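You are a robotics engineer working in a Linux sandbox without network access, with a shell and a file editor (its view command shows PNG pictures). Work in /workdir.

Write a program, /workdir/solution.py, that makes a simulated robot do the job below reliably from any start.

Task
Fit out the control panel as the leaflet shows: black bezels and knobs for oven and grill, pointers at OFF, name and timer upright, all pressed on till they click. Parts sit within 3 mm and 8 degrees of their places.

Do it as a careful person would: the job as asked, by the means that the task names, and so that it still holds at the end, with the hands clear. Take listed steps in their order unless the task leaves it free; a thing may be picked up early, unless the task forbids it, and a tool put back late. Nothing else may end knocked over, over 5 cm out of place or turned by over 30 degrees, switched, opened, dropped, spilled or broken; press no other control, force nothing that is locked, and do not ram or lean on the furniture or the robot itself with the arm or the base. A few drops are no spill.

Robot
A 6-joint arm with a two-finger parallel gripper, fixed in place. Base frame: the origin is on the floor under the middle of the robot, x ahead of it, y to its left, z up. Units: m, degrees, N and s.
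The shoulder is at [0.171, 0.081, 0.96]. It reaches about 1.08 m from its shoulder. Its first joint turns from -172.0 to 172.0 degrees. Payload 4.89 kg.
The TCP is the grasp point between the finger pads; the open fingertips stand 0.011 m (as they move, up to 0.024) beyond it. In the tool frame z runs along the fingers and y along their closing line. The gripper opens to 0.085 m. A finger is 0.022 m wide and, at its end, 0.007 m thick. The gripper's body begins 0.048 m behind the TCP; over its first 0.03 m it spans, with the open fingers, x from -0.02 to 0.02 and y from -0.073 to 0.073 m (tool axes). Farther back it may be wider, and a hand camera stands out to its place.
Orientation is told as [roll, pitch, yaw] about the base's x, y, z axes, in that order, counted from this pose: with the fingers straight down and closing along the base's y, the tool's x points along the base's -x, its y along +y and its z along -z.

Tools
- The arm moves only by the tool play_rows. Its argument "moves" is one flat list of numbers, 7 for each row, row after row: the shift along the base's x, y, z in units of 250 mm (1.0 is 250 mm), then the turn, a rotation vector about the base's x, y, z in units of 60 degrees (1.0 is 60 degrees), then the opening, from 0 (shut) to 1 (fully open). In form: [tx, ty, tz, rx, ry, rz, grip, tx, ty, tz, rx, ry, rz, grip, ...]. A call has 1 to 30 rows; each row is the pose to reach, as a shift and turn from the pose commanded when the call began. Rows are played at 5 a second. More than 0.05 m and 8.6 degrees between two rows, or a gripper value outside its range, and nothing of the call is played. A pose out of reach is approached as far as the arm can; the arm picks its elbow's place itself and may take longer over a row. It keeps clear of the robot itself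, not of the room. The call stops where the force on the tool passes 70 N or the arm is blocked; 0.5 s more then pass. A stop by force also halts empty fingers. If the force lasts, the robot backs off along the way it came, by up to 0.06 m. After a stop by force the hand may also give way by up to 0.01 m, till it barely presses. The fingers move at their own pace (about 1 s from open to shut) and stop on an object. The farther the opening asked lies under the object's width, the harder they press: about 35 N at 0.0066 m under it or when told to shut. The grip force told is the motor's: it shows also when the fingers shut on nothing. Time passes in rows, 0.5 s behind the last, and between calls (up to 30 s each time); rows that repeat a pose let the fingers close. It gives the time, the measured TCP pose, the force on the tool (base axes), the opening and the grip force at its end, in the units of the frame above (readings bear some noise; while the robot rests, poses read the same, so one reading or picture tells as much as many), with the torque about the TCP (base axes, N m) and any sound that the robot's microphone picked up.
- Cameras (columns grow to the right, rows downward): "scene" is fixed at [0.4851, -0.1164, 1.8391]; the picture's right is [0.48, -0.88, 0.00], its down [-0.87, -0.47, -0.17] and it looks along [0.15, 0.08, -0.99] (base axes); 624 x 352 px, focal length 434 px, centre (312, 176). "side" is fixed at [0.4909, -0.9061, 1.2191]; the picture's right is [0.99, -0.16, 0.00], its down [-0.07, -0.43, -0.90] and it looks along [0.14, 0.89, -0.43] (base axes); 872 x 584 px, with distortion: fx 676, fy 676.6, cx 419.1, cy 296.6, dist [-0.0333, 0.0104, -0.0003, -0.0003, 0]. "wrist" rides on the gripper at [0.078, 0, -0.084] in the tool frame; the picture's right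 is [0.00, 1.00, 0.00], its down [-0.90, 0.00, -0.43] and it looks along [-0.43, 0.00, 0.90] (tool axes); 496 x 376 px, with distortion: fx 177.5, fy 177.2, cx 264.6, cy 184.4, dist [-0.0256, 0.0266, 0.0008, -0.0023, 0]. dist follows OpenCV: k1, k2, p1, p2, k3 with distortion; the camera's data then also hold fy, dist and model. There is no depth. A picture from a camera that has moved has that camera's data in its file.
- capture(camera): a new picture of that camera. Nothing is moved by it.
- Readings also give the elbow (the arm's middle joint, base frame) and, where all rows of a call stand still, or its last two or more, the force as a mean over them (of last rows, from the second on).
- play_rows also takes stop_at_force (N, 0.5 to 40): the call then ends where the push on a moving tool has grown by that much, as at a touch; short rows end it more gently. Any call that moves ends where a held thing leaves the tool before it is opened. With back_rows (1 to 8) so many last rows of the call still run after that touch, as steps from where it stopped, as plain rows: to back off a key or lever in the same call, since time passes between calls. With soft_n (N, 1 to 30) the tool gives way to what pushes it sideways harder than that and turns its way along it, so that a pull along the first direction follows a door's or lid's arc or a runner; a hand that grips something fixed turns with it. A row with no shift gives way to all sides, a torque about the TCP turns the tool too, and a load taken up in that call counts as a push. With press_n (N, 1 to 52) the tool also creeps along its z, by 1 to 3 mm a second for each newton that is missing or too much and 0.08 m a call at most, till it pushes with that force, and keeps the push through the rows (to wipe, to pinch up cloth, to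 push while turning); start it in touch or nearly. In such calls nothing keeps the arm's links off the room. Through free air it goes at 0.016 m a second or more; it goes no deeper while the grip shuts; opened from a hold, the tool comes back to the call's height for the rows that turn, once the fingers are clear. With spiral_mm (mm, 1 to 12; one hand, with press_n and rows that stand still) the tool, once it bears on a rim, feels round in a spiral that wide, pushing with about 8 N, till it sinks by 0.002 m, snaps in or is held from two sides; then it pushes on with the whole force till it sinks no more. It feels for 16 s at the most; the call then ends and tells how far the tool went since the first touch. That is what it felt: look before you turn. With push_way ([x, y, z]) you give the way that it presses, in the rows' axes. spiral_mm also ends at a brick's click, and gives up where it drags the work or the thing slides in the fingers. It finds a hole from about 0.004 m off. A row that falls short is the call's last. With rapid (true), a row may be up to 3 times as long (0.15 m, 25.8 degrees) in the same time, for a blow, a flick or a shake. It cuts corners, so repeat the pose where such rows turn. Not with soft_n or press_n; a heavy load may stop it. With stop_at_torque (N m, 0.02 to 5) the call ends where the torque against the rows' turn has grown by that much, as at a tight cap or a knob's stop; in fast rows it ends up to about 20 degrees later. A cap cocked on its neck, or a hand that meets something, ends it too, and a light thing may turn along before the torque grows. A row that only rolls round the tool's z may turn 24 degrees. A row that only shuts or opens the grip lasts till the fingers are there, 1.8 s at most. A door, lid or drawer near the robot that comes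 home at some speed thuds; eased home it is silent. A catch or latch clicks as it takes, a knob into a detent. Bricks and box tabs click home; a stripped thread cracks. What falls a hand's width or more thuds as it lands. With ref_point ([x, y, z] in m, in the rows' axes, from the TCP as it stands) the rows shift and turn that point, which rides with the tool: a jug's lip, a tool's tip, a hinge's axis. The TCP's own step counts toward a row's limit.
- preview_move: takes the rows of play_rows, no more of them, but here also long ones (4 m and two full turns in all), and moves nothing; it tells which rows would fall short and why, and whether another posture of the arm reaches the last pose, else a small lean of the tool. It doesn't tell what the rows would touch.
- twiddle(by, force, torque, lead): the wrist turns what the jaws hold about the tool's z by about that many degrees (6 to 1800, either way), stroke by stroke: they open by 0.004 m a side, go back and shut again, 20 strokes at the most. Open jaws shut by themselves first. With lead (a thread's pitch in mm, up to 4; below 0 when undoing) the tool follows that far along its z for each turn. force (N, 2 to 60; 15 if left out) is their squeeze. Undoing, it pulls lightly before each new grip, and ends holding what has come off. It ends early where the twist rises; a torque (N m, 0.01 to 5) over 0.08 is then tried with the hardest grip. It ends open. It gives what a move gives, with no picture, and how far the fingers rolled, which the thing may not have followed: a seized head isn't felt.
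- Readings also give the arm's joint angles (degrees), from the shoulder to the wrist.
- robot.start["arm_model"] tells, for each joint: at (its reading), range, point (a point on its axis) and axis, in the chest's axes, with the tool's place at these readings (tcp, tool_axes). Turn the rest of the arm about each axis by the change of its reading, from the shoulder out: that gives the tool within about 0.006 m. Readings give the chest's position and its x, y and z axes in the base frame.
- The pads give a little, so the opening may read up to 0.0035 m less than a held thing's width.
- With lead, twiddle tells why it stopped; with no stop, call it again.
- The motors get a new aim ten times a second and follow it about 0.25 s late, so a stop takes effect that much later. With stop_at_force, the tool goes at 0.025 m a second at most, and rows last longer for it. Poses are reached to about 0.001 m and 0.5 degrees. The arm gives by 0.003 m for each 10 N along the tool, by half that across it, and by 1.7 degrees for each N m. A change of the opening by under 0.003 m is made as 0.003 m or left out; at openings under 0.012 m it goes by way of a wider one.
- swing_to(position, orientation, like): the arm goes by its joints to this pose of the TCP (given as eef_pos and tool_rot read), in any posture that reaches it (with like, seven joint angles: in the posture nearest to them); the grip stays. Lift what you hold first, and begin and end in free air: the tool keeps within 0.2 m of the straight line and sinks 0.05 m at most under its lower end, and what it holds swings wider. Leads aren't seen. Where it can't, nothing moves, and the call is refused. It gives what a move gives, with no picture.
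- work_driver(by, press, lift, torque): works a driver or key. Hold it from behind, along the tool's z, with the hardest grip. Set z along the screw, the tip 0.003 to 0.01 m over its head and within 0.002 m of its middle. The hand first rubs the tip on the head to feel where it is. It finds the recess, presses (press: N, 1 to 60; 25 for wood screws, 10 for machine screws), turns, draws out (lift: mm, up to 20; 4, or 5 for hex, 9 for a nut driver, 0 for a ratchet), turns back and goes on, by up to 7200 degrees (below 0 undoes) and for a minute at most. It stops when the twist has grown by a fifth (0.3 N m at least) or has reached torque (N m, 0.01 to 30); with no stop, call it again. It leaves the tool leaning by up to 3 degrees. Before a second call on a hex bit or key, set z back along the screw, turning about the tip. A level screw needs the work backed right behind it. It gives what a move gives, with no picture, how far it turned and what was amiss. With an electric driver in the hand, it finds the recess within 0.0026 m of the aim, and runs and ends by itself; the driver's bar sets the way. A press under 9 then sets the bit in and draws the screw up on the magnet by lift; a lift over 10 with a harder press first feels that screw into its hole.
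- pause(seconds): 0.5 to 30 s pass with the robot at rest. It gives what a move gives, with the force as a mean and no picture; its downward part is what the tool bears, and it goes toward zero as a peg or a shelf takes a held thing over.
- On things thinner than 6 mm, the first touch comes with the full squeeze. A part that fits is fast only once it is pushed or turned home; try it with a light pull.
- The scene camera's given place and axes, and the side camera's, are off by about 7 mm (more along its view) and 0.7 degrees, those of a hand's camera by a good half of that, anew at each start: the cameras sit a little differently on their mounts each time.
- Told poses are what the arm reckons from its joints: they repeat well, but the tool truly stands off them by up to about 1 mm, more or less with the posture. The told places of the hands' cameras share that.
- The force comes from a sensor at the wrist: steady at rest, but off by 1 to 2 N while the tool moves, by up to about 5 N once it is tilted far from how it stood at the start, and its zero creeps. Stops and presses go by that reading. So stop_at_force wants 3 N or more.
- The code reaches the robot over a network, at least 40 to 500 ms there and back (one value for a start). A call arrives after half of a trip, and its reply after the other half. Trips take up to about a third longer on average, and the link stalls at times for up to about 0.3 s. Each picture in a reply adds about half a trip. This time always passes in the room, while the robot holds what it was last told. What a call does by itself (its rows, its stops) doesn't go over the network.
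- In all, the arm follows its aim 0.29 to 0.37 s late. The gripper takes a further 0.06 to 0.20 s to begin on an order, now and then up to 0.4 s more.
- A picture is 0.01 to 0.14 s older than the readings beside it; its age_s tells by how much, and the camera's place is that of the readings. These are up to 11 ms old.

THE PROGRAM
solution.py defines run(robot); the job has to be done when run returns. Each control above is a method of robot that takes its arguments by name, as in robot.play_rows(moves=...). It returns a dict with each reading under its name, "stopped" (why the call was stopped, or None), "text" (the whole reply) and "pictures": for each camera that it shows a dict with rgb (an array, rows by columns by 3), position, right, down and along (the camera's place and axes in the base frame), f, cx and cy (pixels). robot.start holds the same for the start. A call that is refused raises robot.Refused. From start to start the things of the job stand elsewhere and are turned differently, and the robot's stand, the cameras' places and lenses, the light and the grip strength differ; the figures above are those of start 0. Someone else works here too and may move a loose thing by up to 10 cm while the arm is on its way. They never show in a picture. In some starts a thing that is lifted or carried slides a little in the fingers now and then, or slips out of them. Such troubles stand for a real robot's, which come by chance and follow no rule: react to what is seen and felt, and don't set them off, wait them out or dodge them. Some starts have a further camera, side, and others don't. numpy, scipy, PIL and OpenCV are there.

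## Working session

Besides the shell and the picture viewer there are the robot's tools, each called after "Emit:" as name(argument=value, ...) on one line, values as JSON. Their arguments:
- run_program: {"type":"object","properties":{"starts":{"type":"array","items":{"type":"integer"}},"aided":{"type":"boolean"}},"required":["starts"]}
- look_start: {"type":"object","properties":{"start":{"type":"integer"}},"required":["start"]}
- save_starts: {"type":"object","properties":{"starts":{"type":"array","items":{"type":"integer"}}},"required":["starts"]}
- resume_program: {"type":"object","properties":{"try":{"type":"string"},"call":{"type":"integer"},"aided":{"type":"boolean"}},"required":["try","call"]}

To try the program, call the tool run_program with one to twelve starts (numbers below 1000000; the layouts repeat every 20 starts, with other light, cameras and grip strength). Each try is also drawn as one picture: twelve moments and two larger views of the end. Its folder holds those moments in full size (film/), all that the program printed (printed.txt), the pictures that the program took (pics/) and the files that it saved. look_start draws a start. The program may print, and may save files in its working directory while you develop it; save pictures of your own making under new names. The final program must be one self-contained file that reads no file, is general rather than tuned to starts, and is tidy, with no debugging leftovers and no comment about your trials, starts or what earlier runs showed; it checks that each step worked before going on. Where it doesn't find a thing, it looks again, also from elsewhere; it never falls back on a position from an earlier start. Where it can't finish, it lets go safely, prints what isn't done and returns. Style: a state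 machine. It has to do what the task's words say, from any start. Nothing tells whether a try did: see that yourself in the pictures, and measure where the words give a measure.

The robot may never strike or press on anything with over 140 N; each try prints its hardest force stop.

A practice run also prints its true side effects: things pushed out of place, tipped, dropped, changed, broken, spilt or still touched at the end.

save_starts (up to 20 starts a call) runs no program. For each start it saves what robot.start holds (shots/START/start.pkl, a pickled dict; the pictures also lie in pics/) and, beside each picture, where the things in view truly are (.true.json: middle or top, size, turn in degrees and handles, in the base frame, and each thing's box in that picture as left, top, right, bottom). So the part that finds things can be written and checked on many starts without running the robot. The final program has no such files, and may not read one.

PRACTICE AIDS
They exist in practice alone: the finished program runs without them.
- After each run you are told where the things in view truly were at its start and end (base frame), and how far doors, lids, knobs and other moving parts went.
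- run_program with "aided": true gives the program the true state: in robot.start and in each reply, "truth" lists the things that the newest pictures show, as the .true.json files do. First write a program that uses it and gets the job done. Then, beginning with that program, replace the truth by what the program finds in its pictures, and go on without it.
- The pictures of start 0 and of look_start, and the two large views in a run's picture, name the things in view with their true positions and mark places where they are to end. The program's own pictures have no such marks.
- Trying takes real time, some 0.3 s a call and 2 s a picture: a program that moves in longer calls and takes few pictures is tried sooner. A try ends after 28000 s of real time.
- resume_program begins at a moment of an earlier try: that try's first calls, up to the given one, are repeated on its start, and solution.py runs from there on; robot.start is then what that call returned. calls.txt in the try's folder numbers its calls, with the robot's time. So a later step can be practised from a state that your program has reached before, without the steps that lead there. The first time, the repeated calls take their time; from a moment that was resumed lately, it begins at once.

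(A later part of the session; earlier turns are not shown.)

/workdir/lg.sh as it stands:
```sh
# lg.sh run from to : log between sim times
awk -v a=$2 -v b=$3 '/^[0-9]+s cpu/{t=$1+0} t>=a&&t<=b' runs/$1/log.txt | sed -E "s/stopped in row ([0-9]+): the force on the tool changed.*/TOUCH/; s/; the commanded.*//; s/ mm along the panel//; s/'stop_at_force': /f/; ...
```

```bash
cd /workdir; bash lg.sh 013_start73 1079 1119 | cut -c1-170; echo; bash lg.sh 013_start73 1343 1381 | cut -c1-170; echo; bash lg.sh 013_start79 758 803 | cut -c1-170; echo;  bash lg.sh 013_start77 1502 1547 | cut -c1-170; echo;  bash lg.sh 013_start60 2100 2275 | grep -v "^    call [0-9]*  err.*F ([^)]*) w 8[0-9.]* $" | cut -c1-170
```

```text
1079s cpu443 GRASP brass bezel at -50 pinchRESCUE cost9.3 lean60>45 open66 REST
    call 12  err (-0.11 0.26 -0.05) 0.28 F (-2.9 -2.6 0.10) w 66.1 
    call 8 {f7} err (-0.01 0.36 -0.45) 0.32 F (-2.1 -2.8 -0.20) w 66.1 
    call 1  err (-0.20 0.00 0.20) 0.32 F (-2.6 -3.0 -0.40) w 54.0 
1095s cpu443 LIFT brass bezel at -50
    call 5 {f12} err (0.10 0.00 0.60) 0.00 F (-2.4 -2.1 -0.70) w 54.0 
1097s cpu444 CARRY brass bezel at -50
    call 19  err (0.01 -0.33 -0.86) 0.11 F (-0.80 -0.50 0.70) w 54.0 
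1102s cpu444 SET_DOWN brass bezel at -50
    call 15 {f4} err (0.11 -0.33 2.1) 0.31 F (-0.80 0.00 4.6) w 54.0 
    call 1  err (0.10 -0.30 -2.0) 0.43 F (-0.90 -0.80 1.5) w 66.4 
    call 1  err (-0.82 0.45 0.30) 0.00 F (-1.7 -0.10 0.80) w 66.4 
1108s cpu444 CHOOSE brass bezel at -50
1108s cpu444 PLAN_PART brass bezel at -50
1108s cpu445 LOOK brass bezel at -50 rss505
    call 8  err (1.0 -0.14 -0.30) 0.14 F (-1.0 -0.20 -0.30) w 66.4 
    call 5  err (-0.73 0.02 -0.10) 0.33 F (0.40 -0.60 -0.20) w 66.4 
    call 6  err (-0.08 0.18 -0.09) 0.44 F (0.20 -0.80 -0.40) w 66.4 
    still brass bezel 0.00 0.05 3.6
1118s cpu448 SEARCH brass bezel at -50
    call 6  err (0.41 -0.02 0.70) 0.41 F (-0.10 -0.50 0.10) w 85.1 
    call 4  err (-0.19 -0.32 -0.40) 0.24 F (-0.10 -0.50 0.00) w 85.1 
    call 4  err (-0.29 0.48 -0.30) 0.50 F (-0.20 0.30 -0.30) w 85.1 
    call 5  err (0.01 -0.12 0.60) 0.46 F (0.50 0.10 -0.10) w 85.1 
    call 4  err (0.31 -0.32 -0.10) 0.32 F (-0.30 -0.70 -0.40) w 85.1 
    call 4  err (0.11 0.08 0.10) 0.28 F (-0.60 0.70 -0.50) w 85.1 
    still brass bezel 0.78 0.59 0.55
    still brass bezel 0.88 0.76 1.3
    still brass bezel 0.85 0.65 2.4

1343s cpu539 GRASP brass bezel at -120 pinchRESCUE cost9.2 lean60>45 open66 REST
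    call 9  err (0.45 0.51 0.35) 0.26 F (0.20 -1.4 -0.60) w 66.4 
    call 9 {f7} err (0.05 0.21 -1.4) 0.28 F (-0.30 -1.6 -0.70) w 66.4 
    call 1  err (0.20 0.00 0.40) 0.10 F (-0.70 -1.4 -0.50) w 52.4 
1359s cpu539 LIFT brass bezel at -120
    call 5 {f12} err (-0.10 0.20 0.20) 0.00 F (-0.70 -2.1 -0.40) w 52.4 
1361s cpu539 CARRY brass bezel at -120
    call 16  err (-0.76 -0.35 0.30) 0.11 F (-1.2 0.00 0.80) w 52.4 
1365s cpu539 SET_DOWN brass bezel at -120
    call 15 {f4} err (0.74 -0.65 0.80) 0.24 F (0.00 0.00 3.4) w 52.4 
    call 1  err (-0.10 0.10 -1.1) 0.50 F (0.00 -0.60 1.4) w 66.9 
    call 1  err (-0.90 0.10 0.00) 0.22 F (-0.70 0.20 1.7) w 66.9 
1372s cpu539 CHOOSE brass bezel at -120
1372s cpu540 PLAN_PART brass bezel at -120
1372s cpu541 LOOK brass bezel at -120 rss505
    call 8  err (0.68 0.20 0.53) 0.25 F (-0.20 -0.60 0.50) w 66.4 
    call 5  err (-0.12 0.93 -0.57) 0.15 F (-0.50 -0.40 0.10) w 66.4 
    call 6  err (0.42 -1.0 0.44) 0.20 F (-0.50 -1.2 -0.90) w 66.4 
    still brass bezel 0.04 0.06 4.1
1380s cpu545 SEARCH brass bezel at -120
    call 6  err (-0.28 0.04 0.10) 0.22 F (-0.10 0.10 0.00) w 85.1 
    call 4  err (-0.38 0.84 -0.80) 0.33 F (-0.20 -0.90 -0.10) w 85.1 
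    call 4  err (-0.18 -0.36 0.40) 0.33 F (-0.40 -0.90 -0.50) w 85.1 
    call 5  err (0.42 0.14 -0.40) 0.25 F (0.20 -0.30 0.20) w 85.1 
    call 4  err (0.32 -0.26 0.50) 0.35 F (-0.90 -1.0 0.10) w 85.1 
    call 4  err (0.12 -0.36 0.40) 0.52 F (-0.80 -0.20 -0.50) w 85.1 
    still brass bezel 0.87 0.73 0.54

758s cpu299 GRASP brass bezel at -50 pinchRESCUE cost9.3 lean60>45 open66 REST
    call 14  err (0.24 0.51 -0.15) 0.35 F (-2.3 -0.10 -1.2) w 65.9 
    call 8 {f7} err (0.34 -0.49 0.65) 0.39 F (-2.6 -0.20 -1.2) w 65.9 
    call 1  err (0.20 0.20 0.10) 0.23 F (-3.1 -0.60 2.0) w 51.9 
777s cpu299 LIFT brass bezel at -50
    call 5 {f12} err (-0.30 -0.30 -0.20) 0.14 F (-2.5 -0.10 -1.6) w 51.9 
779s cpu299 CARRY brass bezel at -50
    call 4  err (-0.10 -0.03 -0.38) 0.10 F (-2.4 0.10 -1.8) w 51.9 
    call 19  err (-0.33 0.69 0.22) 0.28 F (-2.6 0.20 0.50) w 51.9 
786s cpu299 SET_DOWN brass bezel at -50
    call 15 {f4} err (0.27 -0.01 0.69) 0.26 F (-2.9 0.50 2.8) w 51.9 
    call 1  err (-0.10 -0.40 -1.1) 0.00 F (-2.8 0.30 1.3) w 65.9 
    call 1  err (-0.50 0.46 0.10) 0.10 F (-2.7 0.50 1.0) w 65.9 
792s cpu299 CHOOSE brass bezel at -50
792s cpu300 PLAN_PART brass bezel at -50
792s cpu301 LOOK brass bezel at -50 rss418
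    call 8  err (0.69 -0.76 0.47) 0.23 F (-0.60 -0.30 0.90) w 65.9 
    call 5  err (-0.05 0.48 -0.53) 0.10 F (-0.60 -0.70 0.20) w 65.9 
    call 6  err (-0.56 -0.08 -0.12) 0.35 F (0.40 -0.20 0.80) w 65.9 
    still brass bezel -0.01 0.02 9.0
802s cpu303 SEARCH brass bezel at -50
    call 6  err (0.08 -0.38 0.60) 0.36 F (-0.70 0.20 0.60) w 85.3 
    call 4  err (0.38 0.62 -0.30) 0.22 F (-0.50 -0.20 0.60) w 85.3 
    call 4  err (-0.62 0.02 0.20) 0.22 F (-0.50 -0.30 0.60) w 85.3 
    call 5  err (0.08 -0.08 0.10) 0.46 F (-0.40 -0.20 0.50) w 85.3 
    call 4  err (0.28 0.02 0.00) 0.24 F (-0.10 0.20 0.80) w 85.3 
    call 4  err (-0.12 0.22 0.00) 0.24 F (-0.80 -0.10 0.70) w 85.3 
    still brass bezel 0.86 0.63 0.94
    still brass bezel 0.92 0.72 0.79
    still brass bezel 0.89 0.67 2.2

1502s cpu703 GRASP brass bezel at 20 pinchRESCUE cost9.2 lean60>45 open66 REST
    call 11  err (0.15 -0.23 0.85) 0.38 F (1.6 5.6 2.5) w 66.5 
    call 9 {f7} err (0.25 0.07 -1.0) 0.41 F (1.8 5.7 2.8) w 66.5 
    call 1  err (0.10 -0.10 0.20) 0.11 F (1.7 5.4 2.6) w 52.9 
1522s cpu703 LIFT brass bezel at 20
    call 5 {f12} err (-0.20 0.00 0.10) 0.05 F (1.7 6.1 1.6) w 52.9 
1524s cpu704 CARRY brass bezel at 20
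    call 4  err (-0.61 0.57 0.34) 0.10 F (1.7 5.7 2.1) w 52.9 
    call 17  err (-0.39 -0.11 0.04) 0.52 F (-1.7 -2.2 2.7) w 52.9 
1530s cpu704 SET_DOWN brass bezel at 20
    call 15 {f4} err (0.91 -0.51 0.39) 0.24 F (-2.5 -2.3 5.1) w 52.9 
    call 1  err (0.10 0.10 -1.2) 0.10 F (-2.3 -1.6 3.0) w 66.7 
    call 1  err (-0.07 -0.19 0.90) 0.10 F (-2.2 -2.3 3.0) w 66.7 
1536s cpu704 CHOOSE brass bezel at 20
1536s cpu704 PLAN_PART brass bezel at 20
1536s cpu706 LOOK brass bezel at 20 rss557
    call 8  err (-0.08 -0.24 -0.14) 0.28 F (-0.20 0.60 1.5) w 66.7 
    call 5  err (-0.14 -0.71 -0.24) 0.10 F (-0.20 0.80 1.2) w 66.7 
    call 6  err (0.02 0.43 0.37) 0.31 F (1.1 2.4 0.20) w 66.7 
    still brass bezel -0.27 0.04 5.4
1546s cpu711 SEARCH brass bezel at 20
    call 9  err (-0.26 0.33 -0.20) 0.14 F (-0.30 0.70 1.2) w 85.1 
    call 4  err (0.24 0.73 -0.50) 0.14 F (-0.10 -0.10 1.2) w 85.1 
    call 4  err (0.04 -0.87 0.00) 0.14 F (-0.10 0.90 1.4) w 85.1 
    call 5  err (0.64 0.13 -0.60) 0.14 F (0.20 0.70 1.5) w 85.1 
    call 4  err (-0.16 -0.07 0.50) 0.49 F (-0.30 1.0 1.4) w 85.1 
    call 4  err (0.04 0.43 0.10) 0.44 F (-0.10 0.70 1.5) w 85.1 
    still brass knob 0.75 0.47 1.4
    still brass knob 0.89 0.55 1.3
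    still brass bezel 0.81 0.73 0.41
    still brass bezel 0.78 0.66 2.5

2105s cpu830 PRESS brass bezel at -120
    call 7  err (0.96 -0.41 -0.64) 0.37 F (0.90 -0.10 0.70) w 30.0 
    call 7 {f4} err (-0.14 -0.01 3.9) 0.12 F (0.70 -0.30 0.90) w 30.0 TOUCH
    call 6 {'press_n': 30} err (0.00 -0.10 -0.10) 0.20 F (-7.7 -0.40 29.4) w 30.8 
    pressed 30 (-0.14 -0.11 -0.24) 0
    call 2  err (-0.20 -0.10 -14.7) 0.20 F (-0.10 0.50 0.20) w 30.0 
2114s cpu830 CHOOSE brass bezel at -120
2114s cpu830 PLAN_PART brass bezel at -190
2114s cpu831 LOOK brass bezel at -190 rss614
    call 7  err (0.09 0.39 0.76) 0.15 F (0.20 -0.70 0.50) w 66.0 
    call 5  err (0.17 0.05 -0.91) 0.17 F (0.40 -0.80 0.20) w 66.0 
    call 5  err (-0.15 -0.24 1.1) 0.45 F (0.90 -0.20 -1.0) w 66.0 
    still brass bezel 0.85 0.55 0.42
    part brass bezel (669.0 355.8 753.3) tilt 20.5 yaw -17.1 0.83 0.56 False True d023_look_brass_bezel.png
2122s cpu836 GRASP brass bezel at -190 pinch0 cost1.6 lean21>0 open66 rise2.0
    call 1  err (-0.21 -0.29 -0.75) 0.11 F (0.50 -0.60 0.00) w 66.0 
    call 10 {f7} err (0.59 0.11 0.19) 0.14 F (0.60 0.00 0.00) w 66.0 
    call 1  err (0.20 0.00 0.10) 0.30 F (1.0 -0.60 -0.20) w 53.6 
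2134s cpu836 LIFT brass bezel at -190
    call 5 {f12} err (-0.40 -0.20 -0.50) 0.00 F (0.80 -1.1 -1.4) w 53.6 
2136s cpu836 CARRY brass bezel at -190
    call 11  err (-61.4 155.0 3.1) 44.2 F (0.70 -0.20 -0.20) w 0.00 stopped in row 5: the held thing left the tool
    call 1  err (-0.10 0.10 0.00) 0.16 F (0.60 -0.30 -0.20) w 0.00 
2140s cpu836 SEARCH brass bezel at -190
2154s cpu856 CHOOSE brass bezel at -190
2154s cpu856 PLAN_PART brass bezel at -190
2154s cpu857 LOOK brass bezel at -190 rss623
    call 12  err (-0.64 -0.07 -0.61) 0.29 F (0.70 -0.80 0.10) w 66.0 
    call 5  err (-0.07 -0.35 0.89) 0.22 F (1.2 -0.50 -0.40) w 66.0 
    call 4  err (0.74 0.04 -0.06) 0.28 F (0.70 1.0 0.50) w 66.0 
    still brass bezel 0.81 0.57 0.64
    part brass bezel (659.8 379.8 751.7) tilt 16.7 yaw -49.3 0.84 0.58 False True d024_look_brass_bezel.png
2184s cpu863 GRASP brass bezel at -190 pinch0 cost1.5 lean17>0 open66 rise2.0
    call 1  err (-0.04 -0.28 0.07) 0.22 F (1.2 1.1 0.70) w 66.0 
    call 10 {f7} err (-0.94 0.52 -0.27) 0.23 F (1.3 1.2 0.70) w 66.0 
    call 1  err (-0.10 0.10 0.20) 0.10 F (1.3 0.90 1.0) w 52.4 
2196s cpu863 LIFT brass bezel at -190
    call 5 {f12} err (0.30 -0.40 -0.30) 0.00 F (1.7 0.10 -0.60) w 52.4 
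2198s cpu863 CARRY brass bezel at -190
    call 11  err (-29.3 101.2 0.43) 13.1 F (0.60 0.20 -0.30) w 9.6 stopped in row 8: the held thing left the tool
    call 1  err (0.00 0.10 0.00) 0.14 F (0.90 0.30 0.10) w 0.00 
    TEST drop at (-228.7 -62.2 61.6)
2204s cpu863 SEARCH brass bezel at -190
    still brass bezel 0.76 0.56 0.71
2221s cpu882 CHOOSE brass bezel at -190
2221s cpu882 PLAN_PART brass bezel at -190
2221s cpu884 LOOK brass bezel at -190 rss629
    call 4  err (0.32 -0.03 -0.71) 0.23 F (0.70 -0.30 0.70) w 66.0 
    call 6  err (0.33 0.08 0.19) 0.21 F (0.40 -0.80 1.0) w 66.0 
    call 4  err (-0.56 -0.64 -0.16) 0.29 F (1.0 -0.60 0.40) w 66.0 
    still brass bezel 0.78 0.55 0.51
    part brass bezel (677.9 137.5 751.8) tilt 17.5 yaw 178.4 0.79 0.56 False True d025_look_brass_bezel.png
2249s cpu895 GRASP brass bezel at -190 pinch0 cost1.6 lean18>0 open66 rise0.0
    call 3  err (0.48 0.17 0.10) 0.18 F (0.60 -1.1 -0.20) w 66.0 
    call 9 {f7} err (-0.52 -0.03 0.37) 0.18 F (0.80 -0.80 -0.10) w 66.0 
    call 1  err (0.10 0.00 0.30) 0.10 F (0.80 -0.80 0.10) w 52.8 
2268s cpu895 LIFT brass bezel at -190
    call 5 {f12} err (-0.10 0.00 -0.20) 0.10 F (0.00 -1.0 -1.2) w 52.8 
2270s cpu895 CARRY brass bezel at -190
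    call 8  err (-47.6 -3.4 2.7) 28.7 F (0.60 -0.60 0.10) w 10.8 stopped in row 4: the held thing left the tool
    call 1  err (-0.10 -0.10 0.00) 0.14 F (0.70 -0.80 -0.50) w 0.00 
2273s cpu895 SEARCH brass bezel at -190
    still brass bezel 0.69 0.59 0.42
    still orange lamp 0.31 0.58 1.1
```

```bash
cd /workdir; ls; wc -l src/*; cat build.sh
```

```text
all8.sh
base.py
build.sh
cal12.pkl
cal4.pkl
calib0.py
calib1.py
chk.py
dev.py
dev_hooks.py
dev_survey.py
gmm.py
hand0.py
lg.sh
mock.py
pics
runs
shots
solution.py
src
src_v1
src_v2
src_v3
start0
t1.py
t10.py
t11.py
t12.py
t13.py
t14.py
t15.py
t16.py
t17.py
t2.py
t20.py
t21.py
t22.py
t23.py
t24.py
t25.py
t26.py
t27.py
t28.py
t29.py
t3.py
t30.py
t31.py
t32.py
t33.py
t34.py
t35.py
t36.py
t37.py
t4.py
t5.py
t6.py
t7.py
t8.py
t9.py
v
vis_common.py
   77 src/00_head.py
  130 src/10_arm.py
   85 src/20_view.py
   97 src/30_panel.py
  137 src/40_shapes.py
  122 src/42_parts.py
   72 src/45_fixtures.py
   65 src/47_colours.py
  147 src/50_closeup.py
  191 src/55_search.py
  279 src/60_grasps.py
  140 src/70_bench.py
  353 src/80_job.py
 1895 total
cd /workdir
if [ "$1" = final ]; then cat src/[0-9]*.py | grep -v '# DEV$' > solution.py; else cat src/[0-9]*.py dev_hooks.py > solution.py; fi
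python3 -c "import ast;ast.parse(open('/workdir/solution.py').read())"; wc -l solution.py
```

```bash
cd /workdir; cat src/42_parts.py src/55_search.py
```

```text
# ---------------------------------------------------------------- the parts
# A part's frame is that of the panel once it is fitted: z out of the panel, y toward OFF and the top of its print.

X, Y, Z = np.eye(3)
FACE_UP, FACE_DOWN, ON_STEM = (0, 0, 1), (0, 0, -1), (0, 1, 0.7)
ON_SIDES, ON_ENDS = [(0, 1, 0), (0, -1, 0)], [(1, 0, 0), (-1, 0, 0)]
LEANING = [(0, 0.6, 1), (0.6, 0, 1), (0, -0.6, 1), (-0.6, 0, 1)]


def half_turns(height):
    """The moves that leave a box as it was whose centre is at this height (mm)."""
    centre = UP * height * MM
    rotations = [np.eye(3)] + [turn(axis, 180) for axis in np.eye(3)]
    return [pose_of(centre - rotation @ centre, rotation) for rotation in rotations]


@dataclass(eq=False)
class Pinch:
    """A way to hold a part: the axis along which the jaws close, the width between them, and two corners
    of the patch, midway between the jaws, on which they may bear (all in mm)."""

    axis: np.ndarray
    width: float
    low: tuple
    high: tuple
    handicap: float = 0.0
    rough: bool = False  # the part may swivel in it, so it only serves to move the part into the open


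def round_pinches(cap_width, cap_top, stem_width, top):
    """Pinches for a cap on a stem: across the cap, across the stem, and askew or end to end as it lies."""
    askew = [Pinch(turn(Y, angle) @ X, cap_width + 3, (0, -2, 5), (0, 2, 5), 3, True) for angle in (-50, -25, 25, 50)]
    return [Pinch(X, cap_width, (0, 0, 0), (0, 0, cap_top)), Pinch(X, stem_width, (0, 0, -8), (0, 0, -1), 0.5),
            Pinch(Z, top + 10, (-2, -2, top / 2 - 5), (2, 2, top / 2 - 5), 2, True), *askew]


@dataclass(eq=False)
class Kind(Shape):
    """One kind of part.  Ways of lying are given as the direction in its frame that points up."""

    name: str
    solids: list
    pinches: list
    rests: list                     # the ways in which it lies still on level ground
    other_ups: list                 # further ways of lying that are looked for
    twins: list = None              # moves that leave its body as it was; None for any turn about its z
    hole: Solid = None
    lettering: tuple = ()           # lines on its face: text, left, right, bottom, top (mm), 1 if light, -1 if dark
    press_openings: tuple = (0, 0)  # of the fingers that press it home, with the jaws along x and along y
    clicks: bool = True
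    loose = True

    def resting(self, rotation):
        """Poses with this rotation and the middle over the origin, on the plane z = 0 or with the stem sunk in it."""
        x, y, _ = -rotation @ self.middle
        standing = -(self.corners @ rotation[2]).min()
        sunk = rotation[2, 2] > 0.999 and standing > MM
        return [pose_of((x, y, z), rotation) for z in ([standing, 0] if sunk else [standing])]

    @cached_property
    def lying(self):
        """Rough poses for all ways of lying."""
        ups = []
        for up in unit(np.array(self.rests + self.other_ups, float)):
            if all(twin[:3, :3] @ up @ other < 0.98 for other in ups for twin in self.twins or [np.eye(4)]):
                ups.append(up)
        return np.array([pose for up in ups for yaw in range(0, 1 if not self.twins and abs(up[2]) == 1 else 360, 24)
                         for pose in self.resting(turn(UP, yaw) @ frame_along(up).T)])


def lamp_kind(name, colour):
    return Kind(name, [Solid(lathed((8, 0), (8, 4)), BRASS),
                       Solid(lathed((7, 4), (7, 10), (5.2, 11.5), (2, 12.5)), colour),
                       Solid(lathed((2.8, -10), (4, -8), (4, 0)), BLACK)],
                round_pinches(15.5, 10, 8, 12.5), rests=[ON_SIDES[0], (0, 1, -0.17)],
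                other_ups=[FACE_UP, FACE_DOWN, ON_STEM])


def bezel_kind(name, colour):
    return Kind(name, [Solid(lathed((27, 0), (27, 7), (25, 9), sides=36), colour)],
                [Pinch(X, 54, (0, 0, 0), (0, 0, 7))], rests=[FACE_UP], other_ups=[(0, 0.4, 1), ON_SIDES[0]],
                hole=Solid(lathed((11, -0.05), (11, 9.05))), press_openings=(30, 30), clicks=False)


def knob_kind(name, colour, stripe):
    bar = [(side * (x - inset), y - math.copysign(inset, y), z) for z, inset in ((14, 0), (28, 0.7))
           for x, y in ((6.5, -17), (6.5, 9), (2.6, 21.2)) for side in (-1, 1)]
    toppled = [(0, -0.7), (1, -0.3), (-1, -0.3)]
    return Kind(name, [Solid(lathed((19.5, 0), (19.5, 3.5)), colour),
                       Solid(lathed((18, 3.5), (18, 12), (16.5, 14)), colour), Solid(np.array(bar) * MM, colour),
                       Solid(block(3, 19, 27.9, 28.1, y=9.5), stripe)],
                [Pinch(X, 13, (0, -15, 15), (0, 9, 28)),
                 *[Pinch(turn(Z, angle) @ X, 38, (0, 0, 0), (0, 0, 12), 1.5) for angle in (0, -28, 28, -55, 55)]],
                rests=[FACE_UP], twins=[np.eye(4)],
                other_ups=[*LEANING, *ON_SIDES, FACE_DOWN, *[(x, y, z) for x in (-1, 1) for y, z in toppled]])


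BUTTON = Kind("button", [Solid(lathed((11, 0), (11, 4)), BRASS),
                         Solid(lathed((10, 4), (10, 10.5), (7, 13), (3, 14)), WHITE),
                         Solid(lathed((4, -10), (5, -8), (5, 0)), BLACK)],
              round_pinches(21.5, 10.5, 10, 14), rests=[ON_SIDES[0], FACE_UP, FACE_DOWN], other_ups=[ON_STEM])
TIMER = Kind("timer", [Solid(block(56, 30, 0, 22, bevel=1.3), BLACK)],
             [Pinch(Y, 30, (-28, 0, 0), (28, 0, 22)), Pinch(X, 56, (0, -15, 0), (0, 15, 22), 0.2),
              Pinch(Z, 22, (-28, -15, 11), (28, 15, 11), 0.2)],
             rests=[FACE_UP, FACE_DOWN, *ON_SIDES, *ON_ENDS], other_ups=LEANING, twins=half_turns(11),
             lettering=(("12:00", -19, 19, -3, 8.5, 1), ("TIMER", -9.5, 9.5, -10.5, -5.5, 1)), clicks=False)
NAME = Kind("name plate", [Solid(block(80, 20, 0, 8, bevel=0.7), BRASS),
                           *[Solid(lathed((2.5, -10), (2.5, 0), x=x, sides=12), BRASS) for x in (-30, 30)]],
            [Pinch(Y, 20, (-40, 0, 0), (40, 0, 8)), Pinch(X, 80, (0, -10, 0), (0, 10, 8)),
             Pinch(Z, 8, (-25, -10, 4), (25, 10, 4), 0.5)],
            rests=[FACE_UP, FACE_DOWN, *ON_SIDES], other_ups=LEANING, twins=half_turns(4),
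            lettering=(("ELDERVANE", -32.5, 32, -3.2, 4.2, -1),))
FRAME = Kind("timer frame", [Solid(block(69, 43, 0, 11), BRASS)],
             [Pinch(Y, 43, (-34, 0, 0), (34, 0, 11)), Pinch(X, 69, (0, -21, 0), (0, 21, 11), 0.1)],
             rests=[FACE_UP], other_ups=[LEANING[0], ON_SIDES[0]], twins=half_turns(5.5),
             hole=Solid(block(57, 31, -0.05, 11.05)), press_openings=(57, 31))
RED_LAMP, ORANGE_LAMP = lamp_kind("red lamp", RED), lamp_kind("orange lamp", ORANGE)
BLACK_BEZEL, BRASS_BEZEL = bezel_kind("black bezel", BLACK), bezel_kind("brass bezel", BRASS)
BLACK_KNOB, BRASS_KNOB = knob_kind("black knob", BLACK, WHITE), knob_kind("brass knob", BRASS, BLACK)
KINDS = [BUTTON, TIMER, RED_LAMP, ORANGE_LAMP, NAME, BLACK_BEZEL, BRASS_BEZEL, FRAME, BLACK_KNOB, BRASS_KNOB]


# ---------------------------------------------------------------- finding the parts

@dataclass(eq=False)
class Part:
    """A part as it was found: how well its colours and edges agree with the pictures, and what else is known."""

    kind: Kind
    pose: np.ndarray
    colour: float = 0.0
    edges: float = 0.0
    score: float = 0.0
    level: bool = False     # it lies in one of its rests
    legible: bool = True    # its lettering, if it has any, was read
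    first_view: int = 0     # it has been in this place since that picture
    failures: int = 0

    @property
    def middle(self):
        return apply(self.pose, self.kind.middle)

    @property
    def convincing(self):
        clear = self.colour > 0.15 and self.edges > 0.15 + 4 * self.kind.radius and self.colour + self.edges > 0.55
        return clear and self.score > 0.25 * self.kind.radius ** 2


def shapes_of(parts):
    return [(part.kind, part.pose) for part in parts]


def fitted(closeup, kind, poses, **options):
    """The best of the parts that these poses settle into."""
    poses = np.array([closeup.align(kind, pose, **options) for pose in poses])
    return max((Part(kind, *values) for values in zip(poses, *closeup.match(kind, poses))), key=lambda part: part.score)


def ground_heights(things, grid):
    """Heights of the things under the points of a level grid."""
    eye = (grid[0, 0] + grid[-1, -1]) / 2 + 100 * UP
    return np.maximum(eye[2] - 100 * render(things, eye, grid - eye)[0], TABLE_TOP)


def ground_under(things, point):
    """Height of the first surface met on the way down from just over a point."""
    start = point + 0.012 * UP
    return start[2] - min(shape.cast(apply(inverse(pose), start), -pose[2:3, :3])[0][0] for shape, pose in things)


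def differ(kind, a, b):
    """About how far the points of a part lie apart between two poses, leaving aside turns that don't show."""
    points = kind.corners if kind.twins else kind.middle + np.outer((-1, 1), UP) * kind.radius
    return min(np.linalg.norm(apply(a @ twin, points) - apply(b, points), axis=1).max()
               for twin in kind.twins or [np.eye(4)])


def spun_level(pose):
    """A round part's pose turned about its own axis so that its x is level and its y points upward."""
    x = np.cross(UP, pose[:3, 2])
    x = unit(x) if np.linalg.norm(x) > 1e-6 else pose[:3, 0]
    return pose_of(pose[:3, 3], np.column_stack([x, np.cross(pose[:3, 2], x), pose[:3, 2]]))


def settled(closeup, part, fixtures):
    """The part in one of its rests on the ground under it, if the pictures bear that out."""
    kind, ground = part.kind, ground_under(fixtures, part.middle)
    rotation = (part.pose if kind.twins else spun_level(part.pose))[:3, :3]
    poses = []
    for up in unit(np.array(sorted({*kind.rests, FACE_UP, FACE_DOWN}), float)):
        tilt = angle_between(rotation @ up, UP)
        if tilt < 45:
            poses += kind.resting(turn(np.cross(rotation @ up, UP), tilt) @ rotation)
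    poses = [shifted(pose, (*part.middle[:2], ground)) for pose in poses]
    poses = [pose for pose in poses if abs(apply(pose, kind.middle)[2] - part.middle[2]) < 4 * MM]
    level = fitted(closeup, kind, poses, freedom=np.eye(6)[[0, 1, 5]]) if poses else None
    if level and level.score > 0.88 * part.score and level.edges > 0.88 * part.edges:
        return replace(level, level=True, legible=part.legible)
    return part


@cache
def face_pattern(kind, step):
    """The lettering of a part as a picture whose rows run along its y."""
    half = (kind.corners.max(0)[:2] - 3.5 * MM) / step
    pattern = np.zeros(2 * np.round(half[::-1]).astype(int) + 1, np.float32)
    for text, left, right, bottom, top, shade in kind.lettering:
        drawn = cv2.putText(np.zeros((120, 900), np.uint8), text, (10, 90), cv2.FONT_HERSHEY_SIMPLEX, 2.5, 255, 8)
        x, y, width, height = cv2.boundingRect(drawn)
        (x0, y0), (x1, y1) = np.round(np.array([(left, bottom), (right, top)]) * MM / step + half + 0.5).astype(int)
        letters = cv2.resize(drawn[y:y + height, x:x + width][::-1], (x1 - x0, y1 - y0), interpolation=cv2.INTER_AREA)
        pattern[y0:y1, x0:x1] = shade * np.float32(letters)
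    return cv2.GaussianBlur(pattern, (0, 0), 0.7 * MM / step)


def lettering_match(views, kind, pose, step=0.4 * MM):
    """How well the face of a part in this pose shows its lettering, or None where no view sees that face."""
    pattern = face_pattern(kind, step)
    face = pose @ pose_of((0, 0, kind.corners[:, 2].max()))
    grid = plane_grid(face, *(np.array(pattern.shape[::-1]) // 2 + 4) * step, step)
    matches, weights = [], []
    for view in views:
        ray = view.camera[:3, 3] - face[:3, 3]
        colours, seen = view.sample(grid)
        if seen.mean() > 0.95 and unit(ray) @ face[:3, 2] > 0.25:
            matches.append(cv2.matchTemplate(np.float32(colours[..., :2]).sum(-1), pattern, cv2.TM_CCOEFF_NORMED).max())
            weights.append(unit(ray) @ face[:3, 2] / (ray @ ray))
    return np.average(matches, weights=weights) if matches else None


def read_lettering(views, part):
    """The part turned the way its lettering shows; a face that can't be seen counts for more than a blank one."""
    kind = part.kind
    poses = [part.pose @ twin for twin in kind.twins]
    matches = [lettering_match(views, kind, pose) for pose in poses]
    second, best = np.argsort([0.27 if match is None else match for match in matches])[-2:]
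    legible = (matches[best] or 0) > max(0.4, (matches[second] or 0) + 0.08)
    return replace(part, pose=poses[best], legible=legible)


def identify(views, spot, kinds, fixtures, others, felt, guess=None):
    """The part that best accounts for what shows at a spot, or None."""
    views = best_views(views, spot, fixtures)
    if len(views) < 3:
        return None
    closeup = Closeup(views, spot, 0.085, fixtures + shapes_of(others), felt)
    rough = []
    for kind in kinds:
        step, reach = max(3 * MM, kind.radius / 6), kind.radius * 0.8 + 6 * MM
        grid = plane_grid(pose_of(spot), reach, reach, step)
        near = np.linalg.norm(grid - spot, axis=-1) < reach + MM
        heights = ground_heights(fixtures, grid)
        usual, lowest = cv2.blur(heights, (3, 3)), cv2.erode(heights, np.ones((5, 5), np.uint8))
        places = [np.column_stack([grid[some][:, :2], level[some]])
                  for level, some in ((usual, near), (lowest, near & (lowest < usual - 0.008)))]
        poses, scores = closeup.scan(kind, np.vstack(places))
        seeds = []
        for pose in poses[np.argsort(-closeup.match(kind, poses)[2])]:
            if len(seeds) < 8 and all(differ(kind, pose, seed) > 0.6 * kind.radius for seed in seeds):
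                seeds.append(pose)
        rough.append((scores.max(), kind, seeds))
    enough = 0.45 * max(score for score, _, _ in rough)
    parts = [fitted(closeup, kind, closeup.climb(kind, seeds)) for score, kind, seeds in rough if score > max(enough, 0)]
    if guess:
        parts.append(fitted(closeup, guess.kind, [guess.pose]))
    part = max((part for part in parts if part.convincing), key=lambda part: part.score, default=None)
    if part and part.kind.lettering:
        part = read_lettering(views, part)
        part = replace(fitted(closeup, part.kind, [part.pose]), legible=part.legible)
    return part and settled(closeup, part, fixtures)


def unexplained(views, grid, things, felt):
    """Evidence for each material of the parts at the points of a grid, from the views that look down on them."""
    total, count = np.zeros(grid.shape[:2] + (WOOD,), np.float32), np.full(grid.shape[:2] + (1,), 1e-6, np.float32)
    for view in views:
        rays = grid - view.camera[:3, 3]
        colours, seen = view.sample(grid)
        weights = np.maximum(-unit(rays)[..., 2] - 0.6, 0) ** 3 * seen
        some = weights > 0
        if some.any():
            ground = render(things, view.camera[:3, 3], rays)[1]
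            total[some] += part_evidence(np.float32(colours[some]), ground[some], felt).clip(0) * weights[some, None]
            count[..., 0] += weights
    return total / count


def find_parts(views, grid, kinds, fixtures, others, felt):
    """The parts of these kinds that show over a grid on the table, beside the fixtures and the other parts."""
    step = np.linalg.norm(grid[0, 1] - grid[0, 0])
    known = fixtures + shapes_of(others)
    evidence = np.max([unexplained(views, grid + rise * UP, known, felt) for rise in (0.012, 0.028, 0.046)], 0)
    evidence = cv2.GaussianBlur(evidence, (0, 0), 2.5 * MM / step) - cv2.GaussianBlur(evidence, (0, 0), 20 * MM / step)
    evidence[..., [RED, ORANGE]] *= 1.5
    parts, misses = [], 0
    while evidence.max() > 0.15 and misses < 80:
        cell = np.unravel_index(evidence.argmax(), evidence.shape)[:2]
        spot, here = grid[cell].copy(), evidence[cell].copy()
        evidence[np.linalg.norm((grid - spot)[..., :2], axis=-1) < 10 * MM] = 0
        spot[2] = ground_heights(fixtures, plane_grid(pose_of(spot), 8 * MM, 8 * MM, 8 * MM)).min() + 0.012
        candidates = [kind for kind in kinds if max(here[solid.material] for solid in kind.solids) > 0.4 * here.max()]
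        part = identify(views, spot, candidates, fixtures, others + parts, felt) if candidates else None
        if part and not part.level:
            part = identify(views, part.middle, kinds, fixtures, others + parts, felt, guess=part)
        if part is None:
            misses += 1
            continue
        parts.append(part)
        covered = np.uint8(ground_heights(shapes_of([part]), grid) > TABLE_TOP)
        evidence[cv2.dilate(covered, np.ones((2 * round(6 * MM / step) + 1,) * 2, np.uint8)) > 0] = 0
    return parts
```

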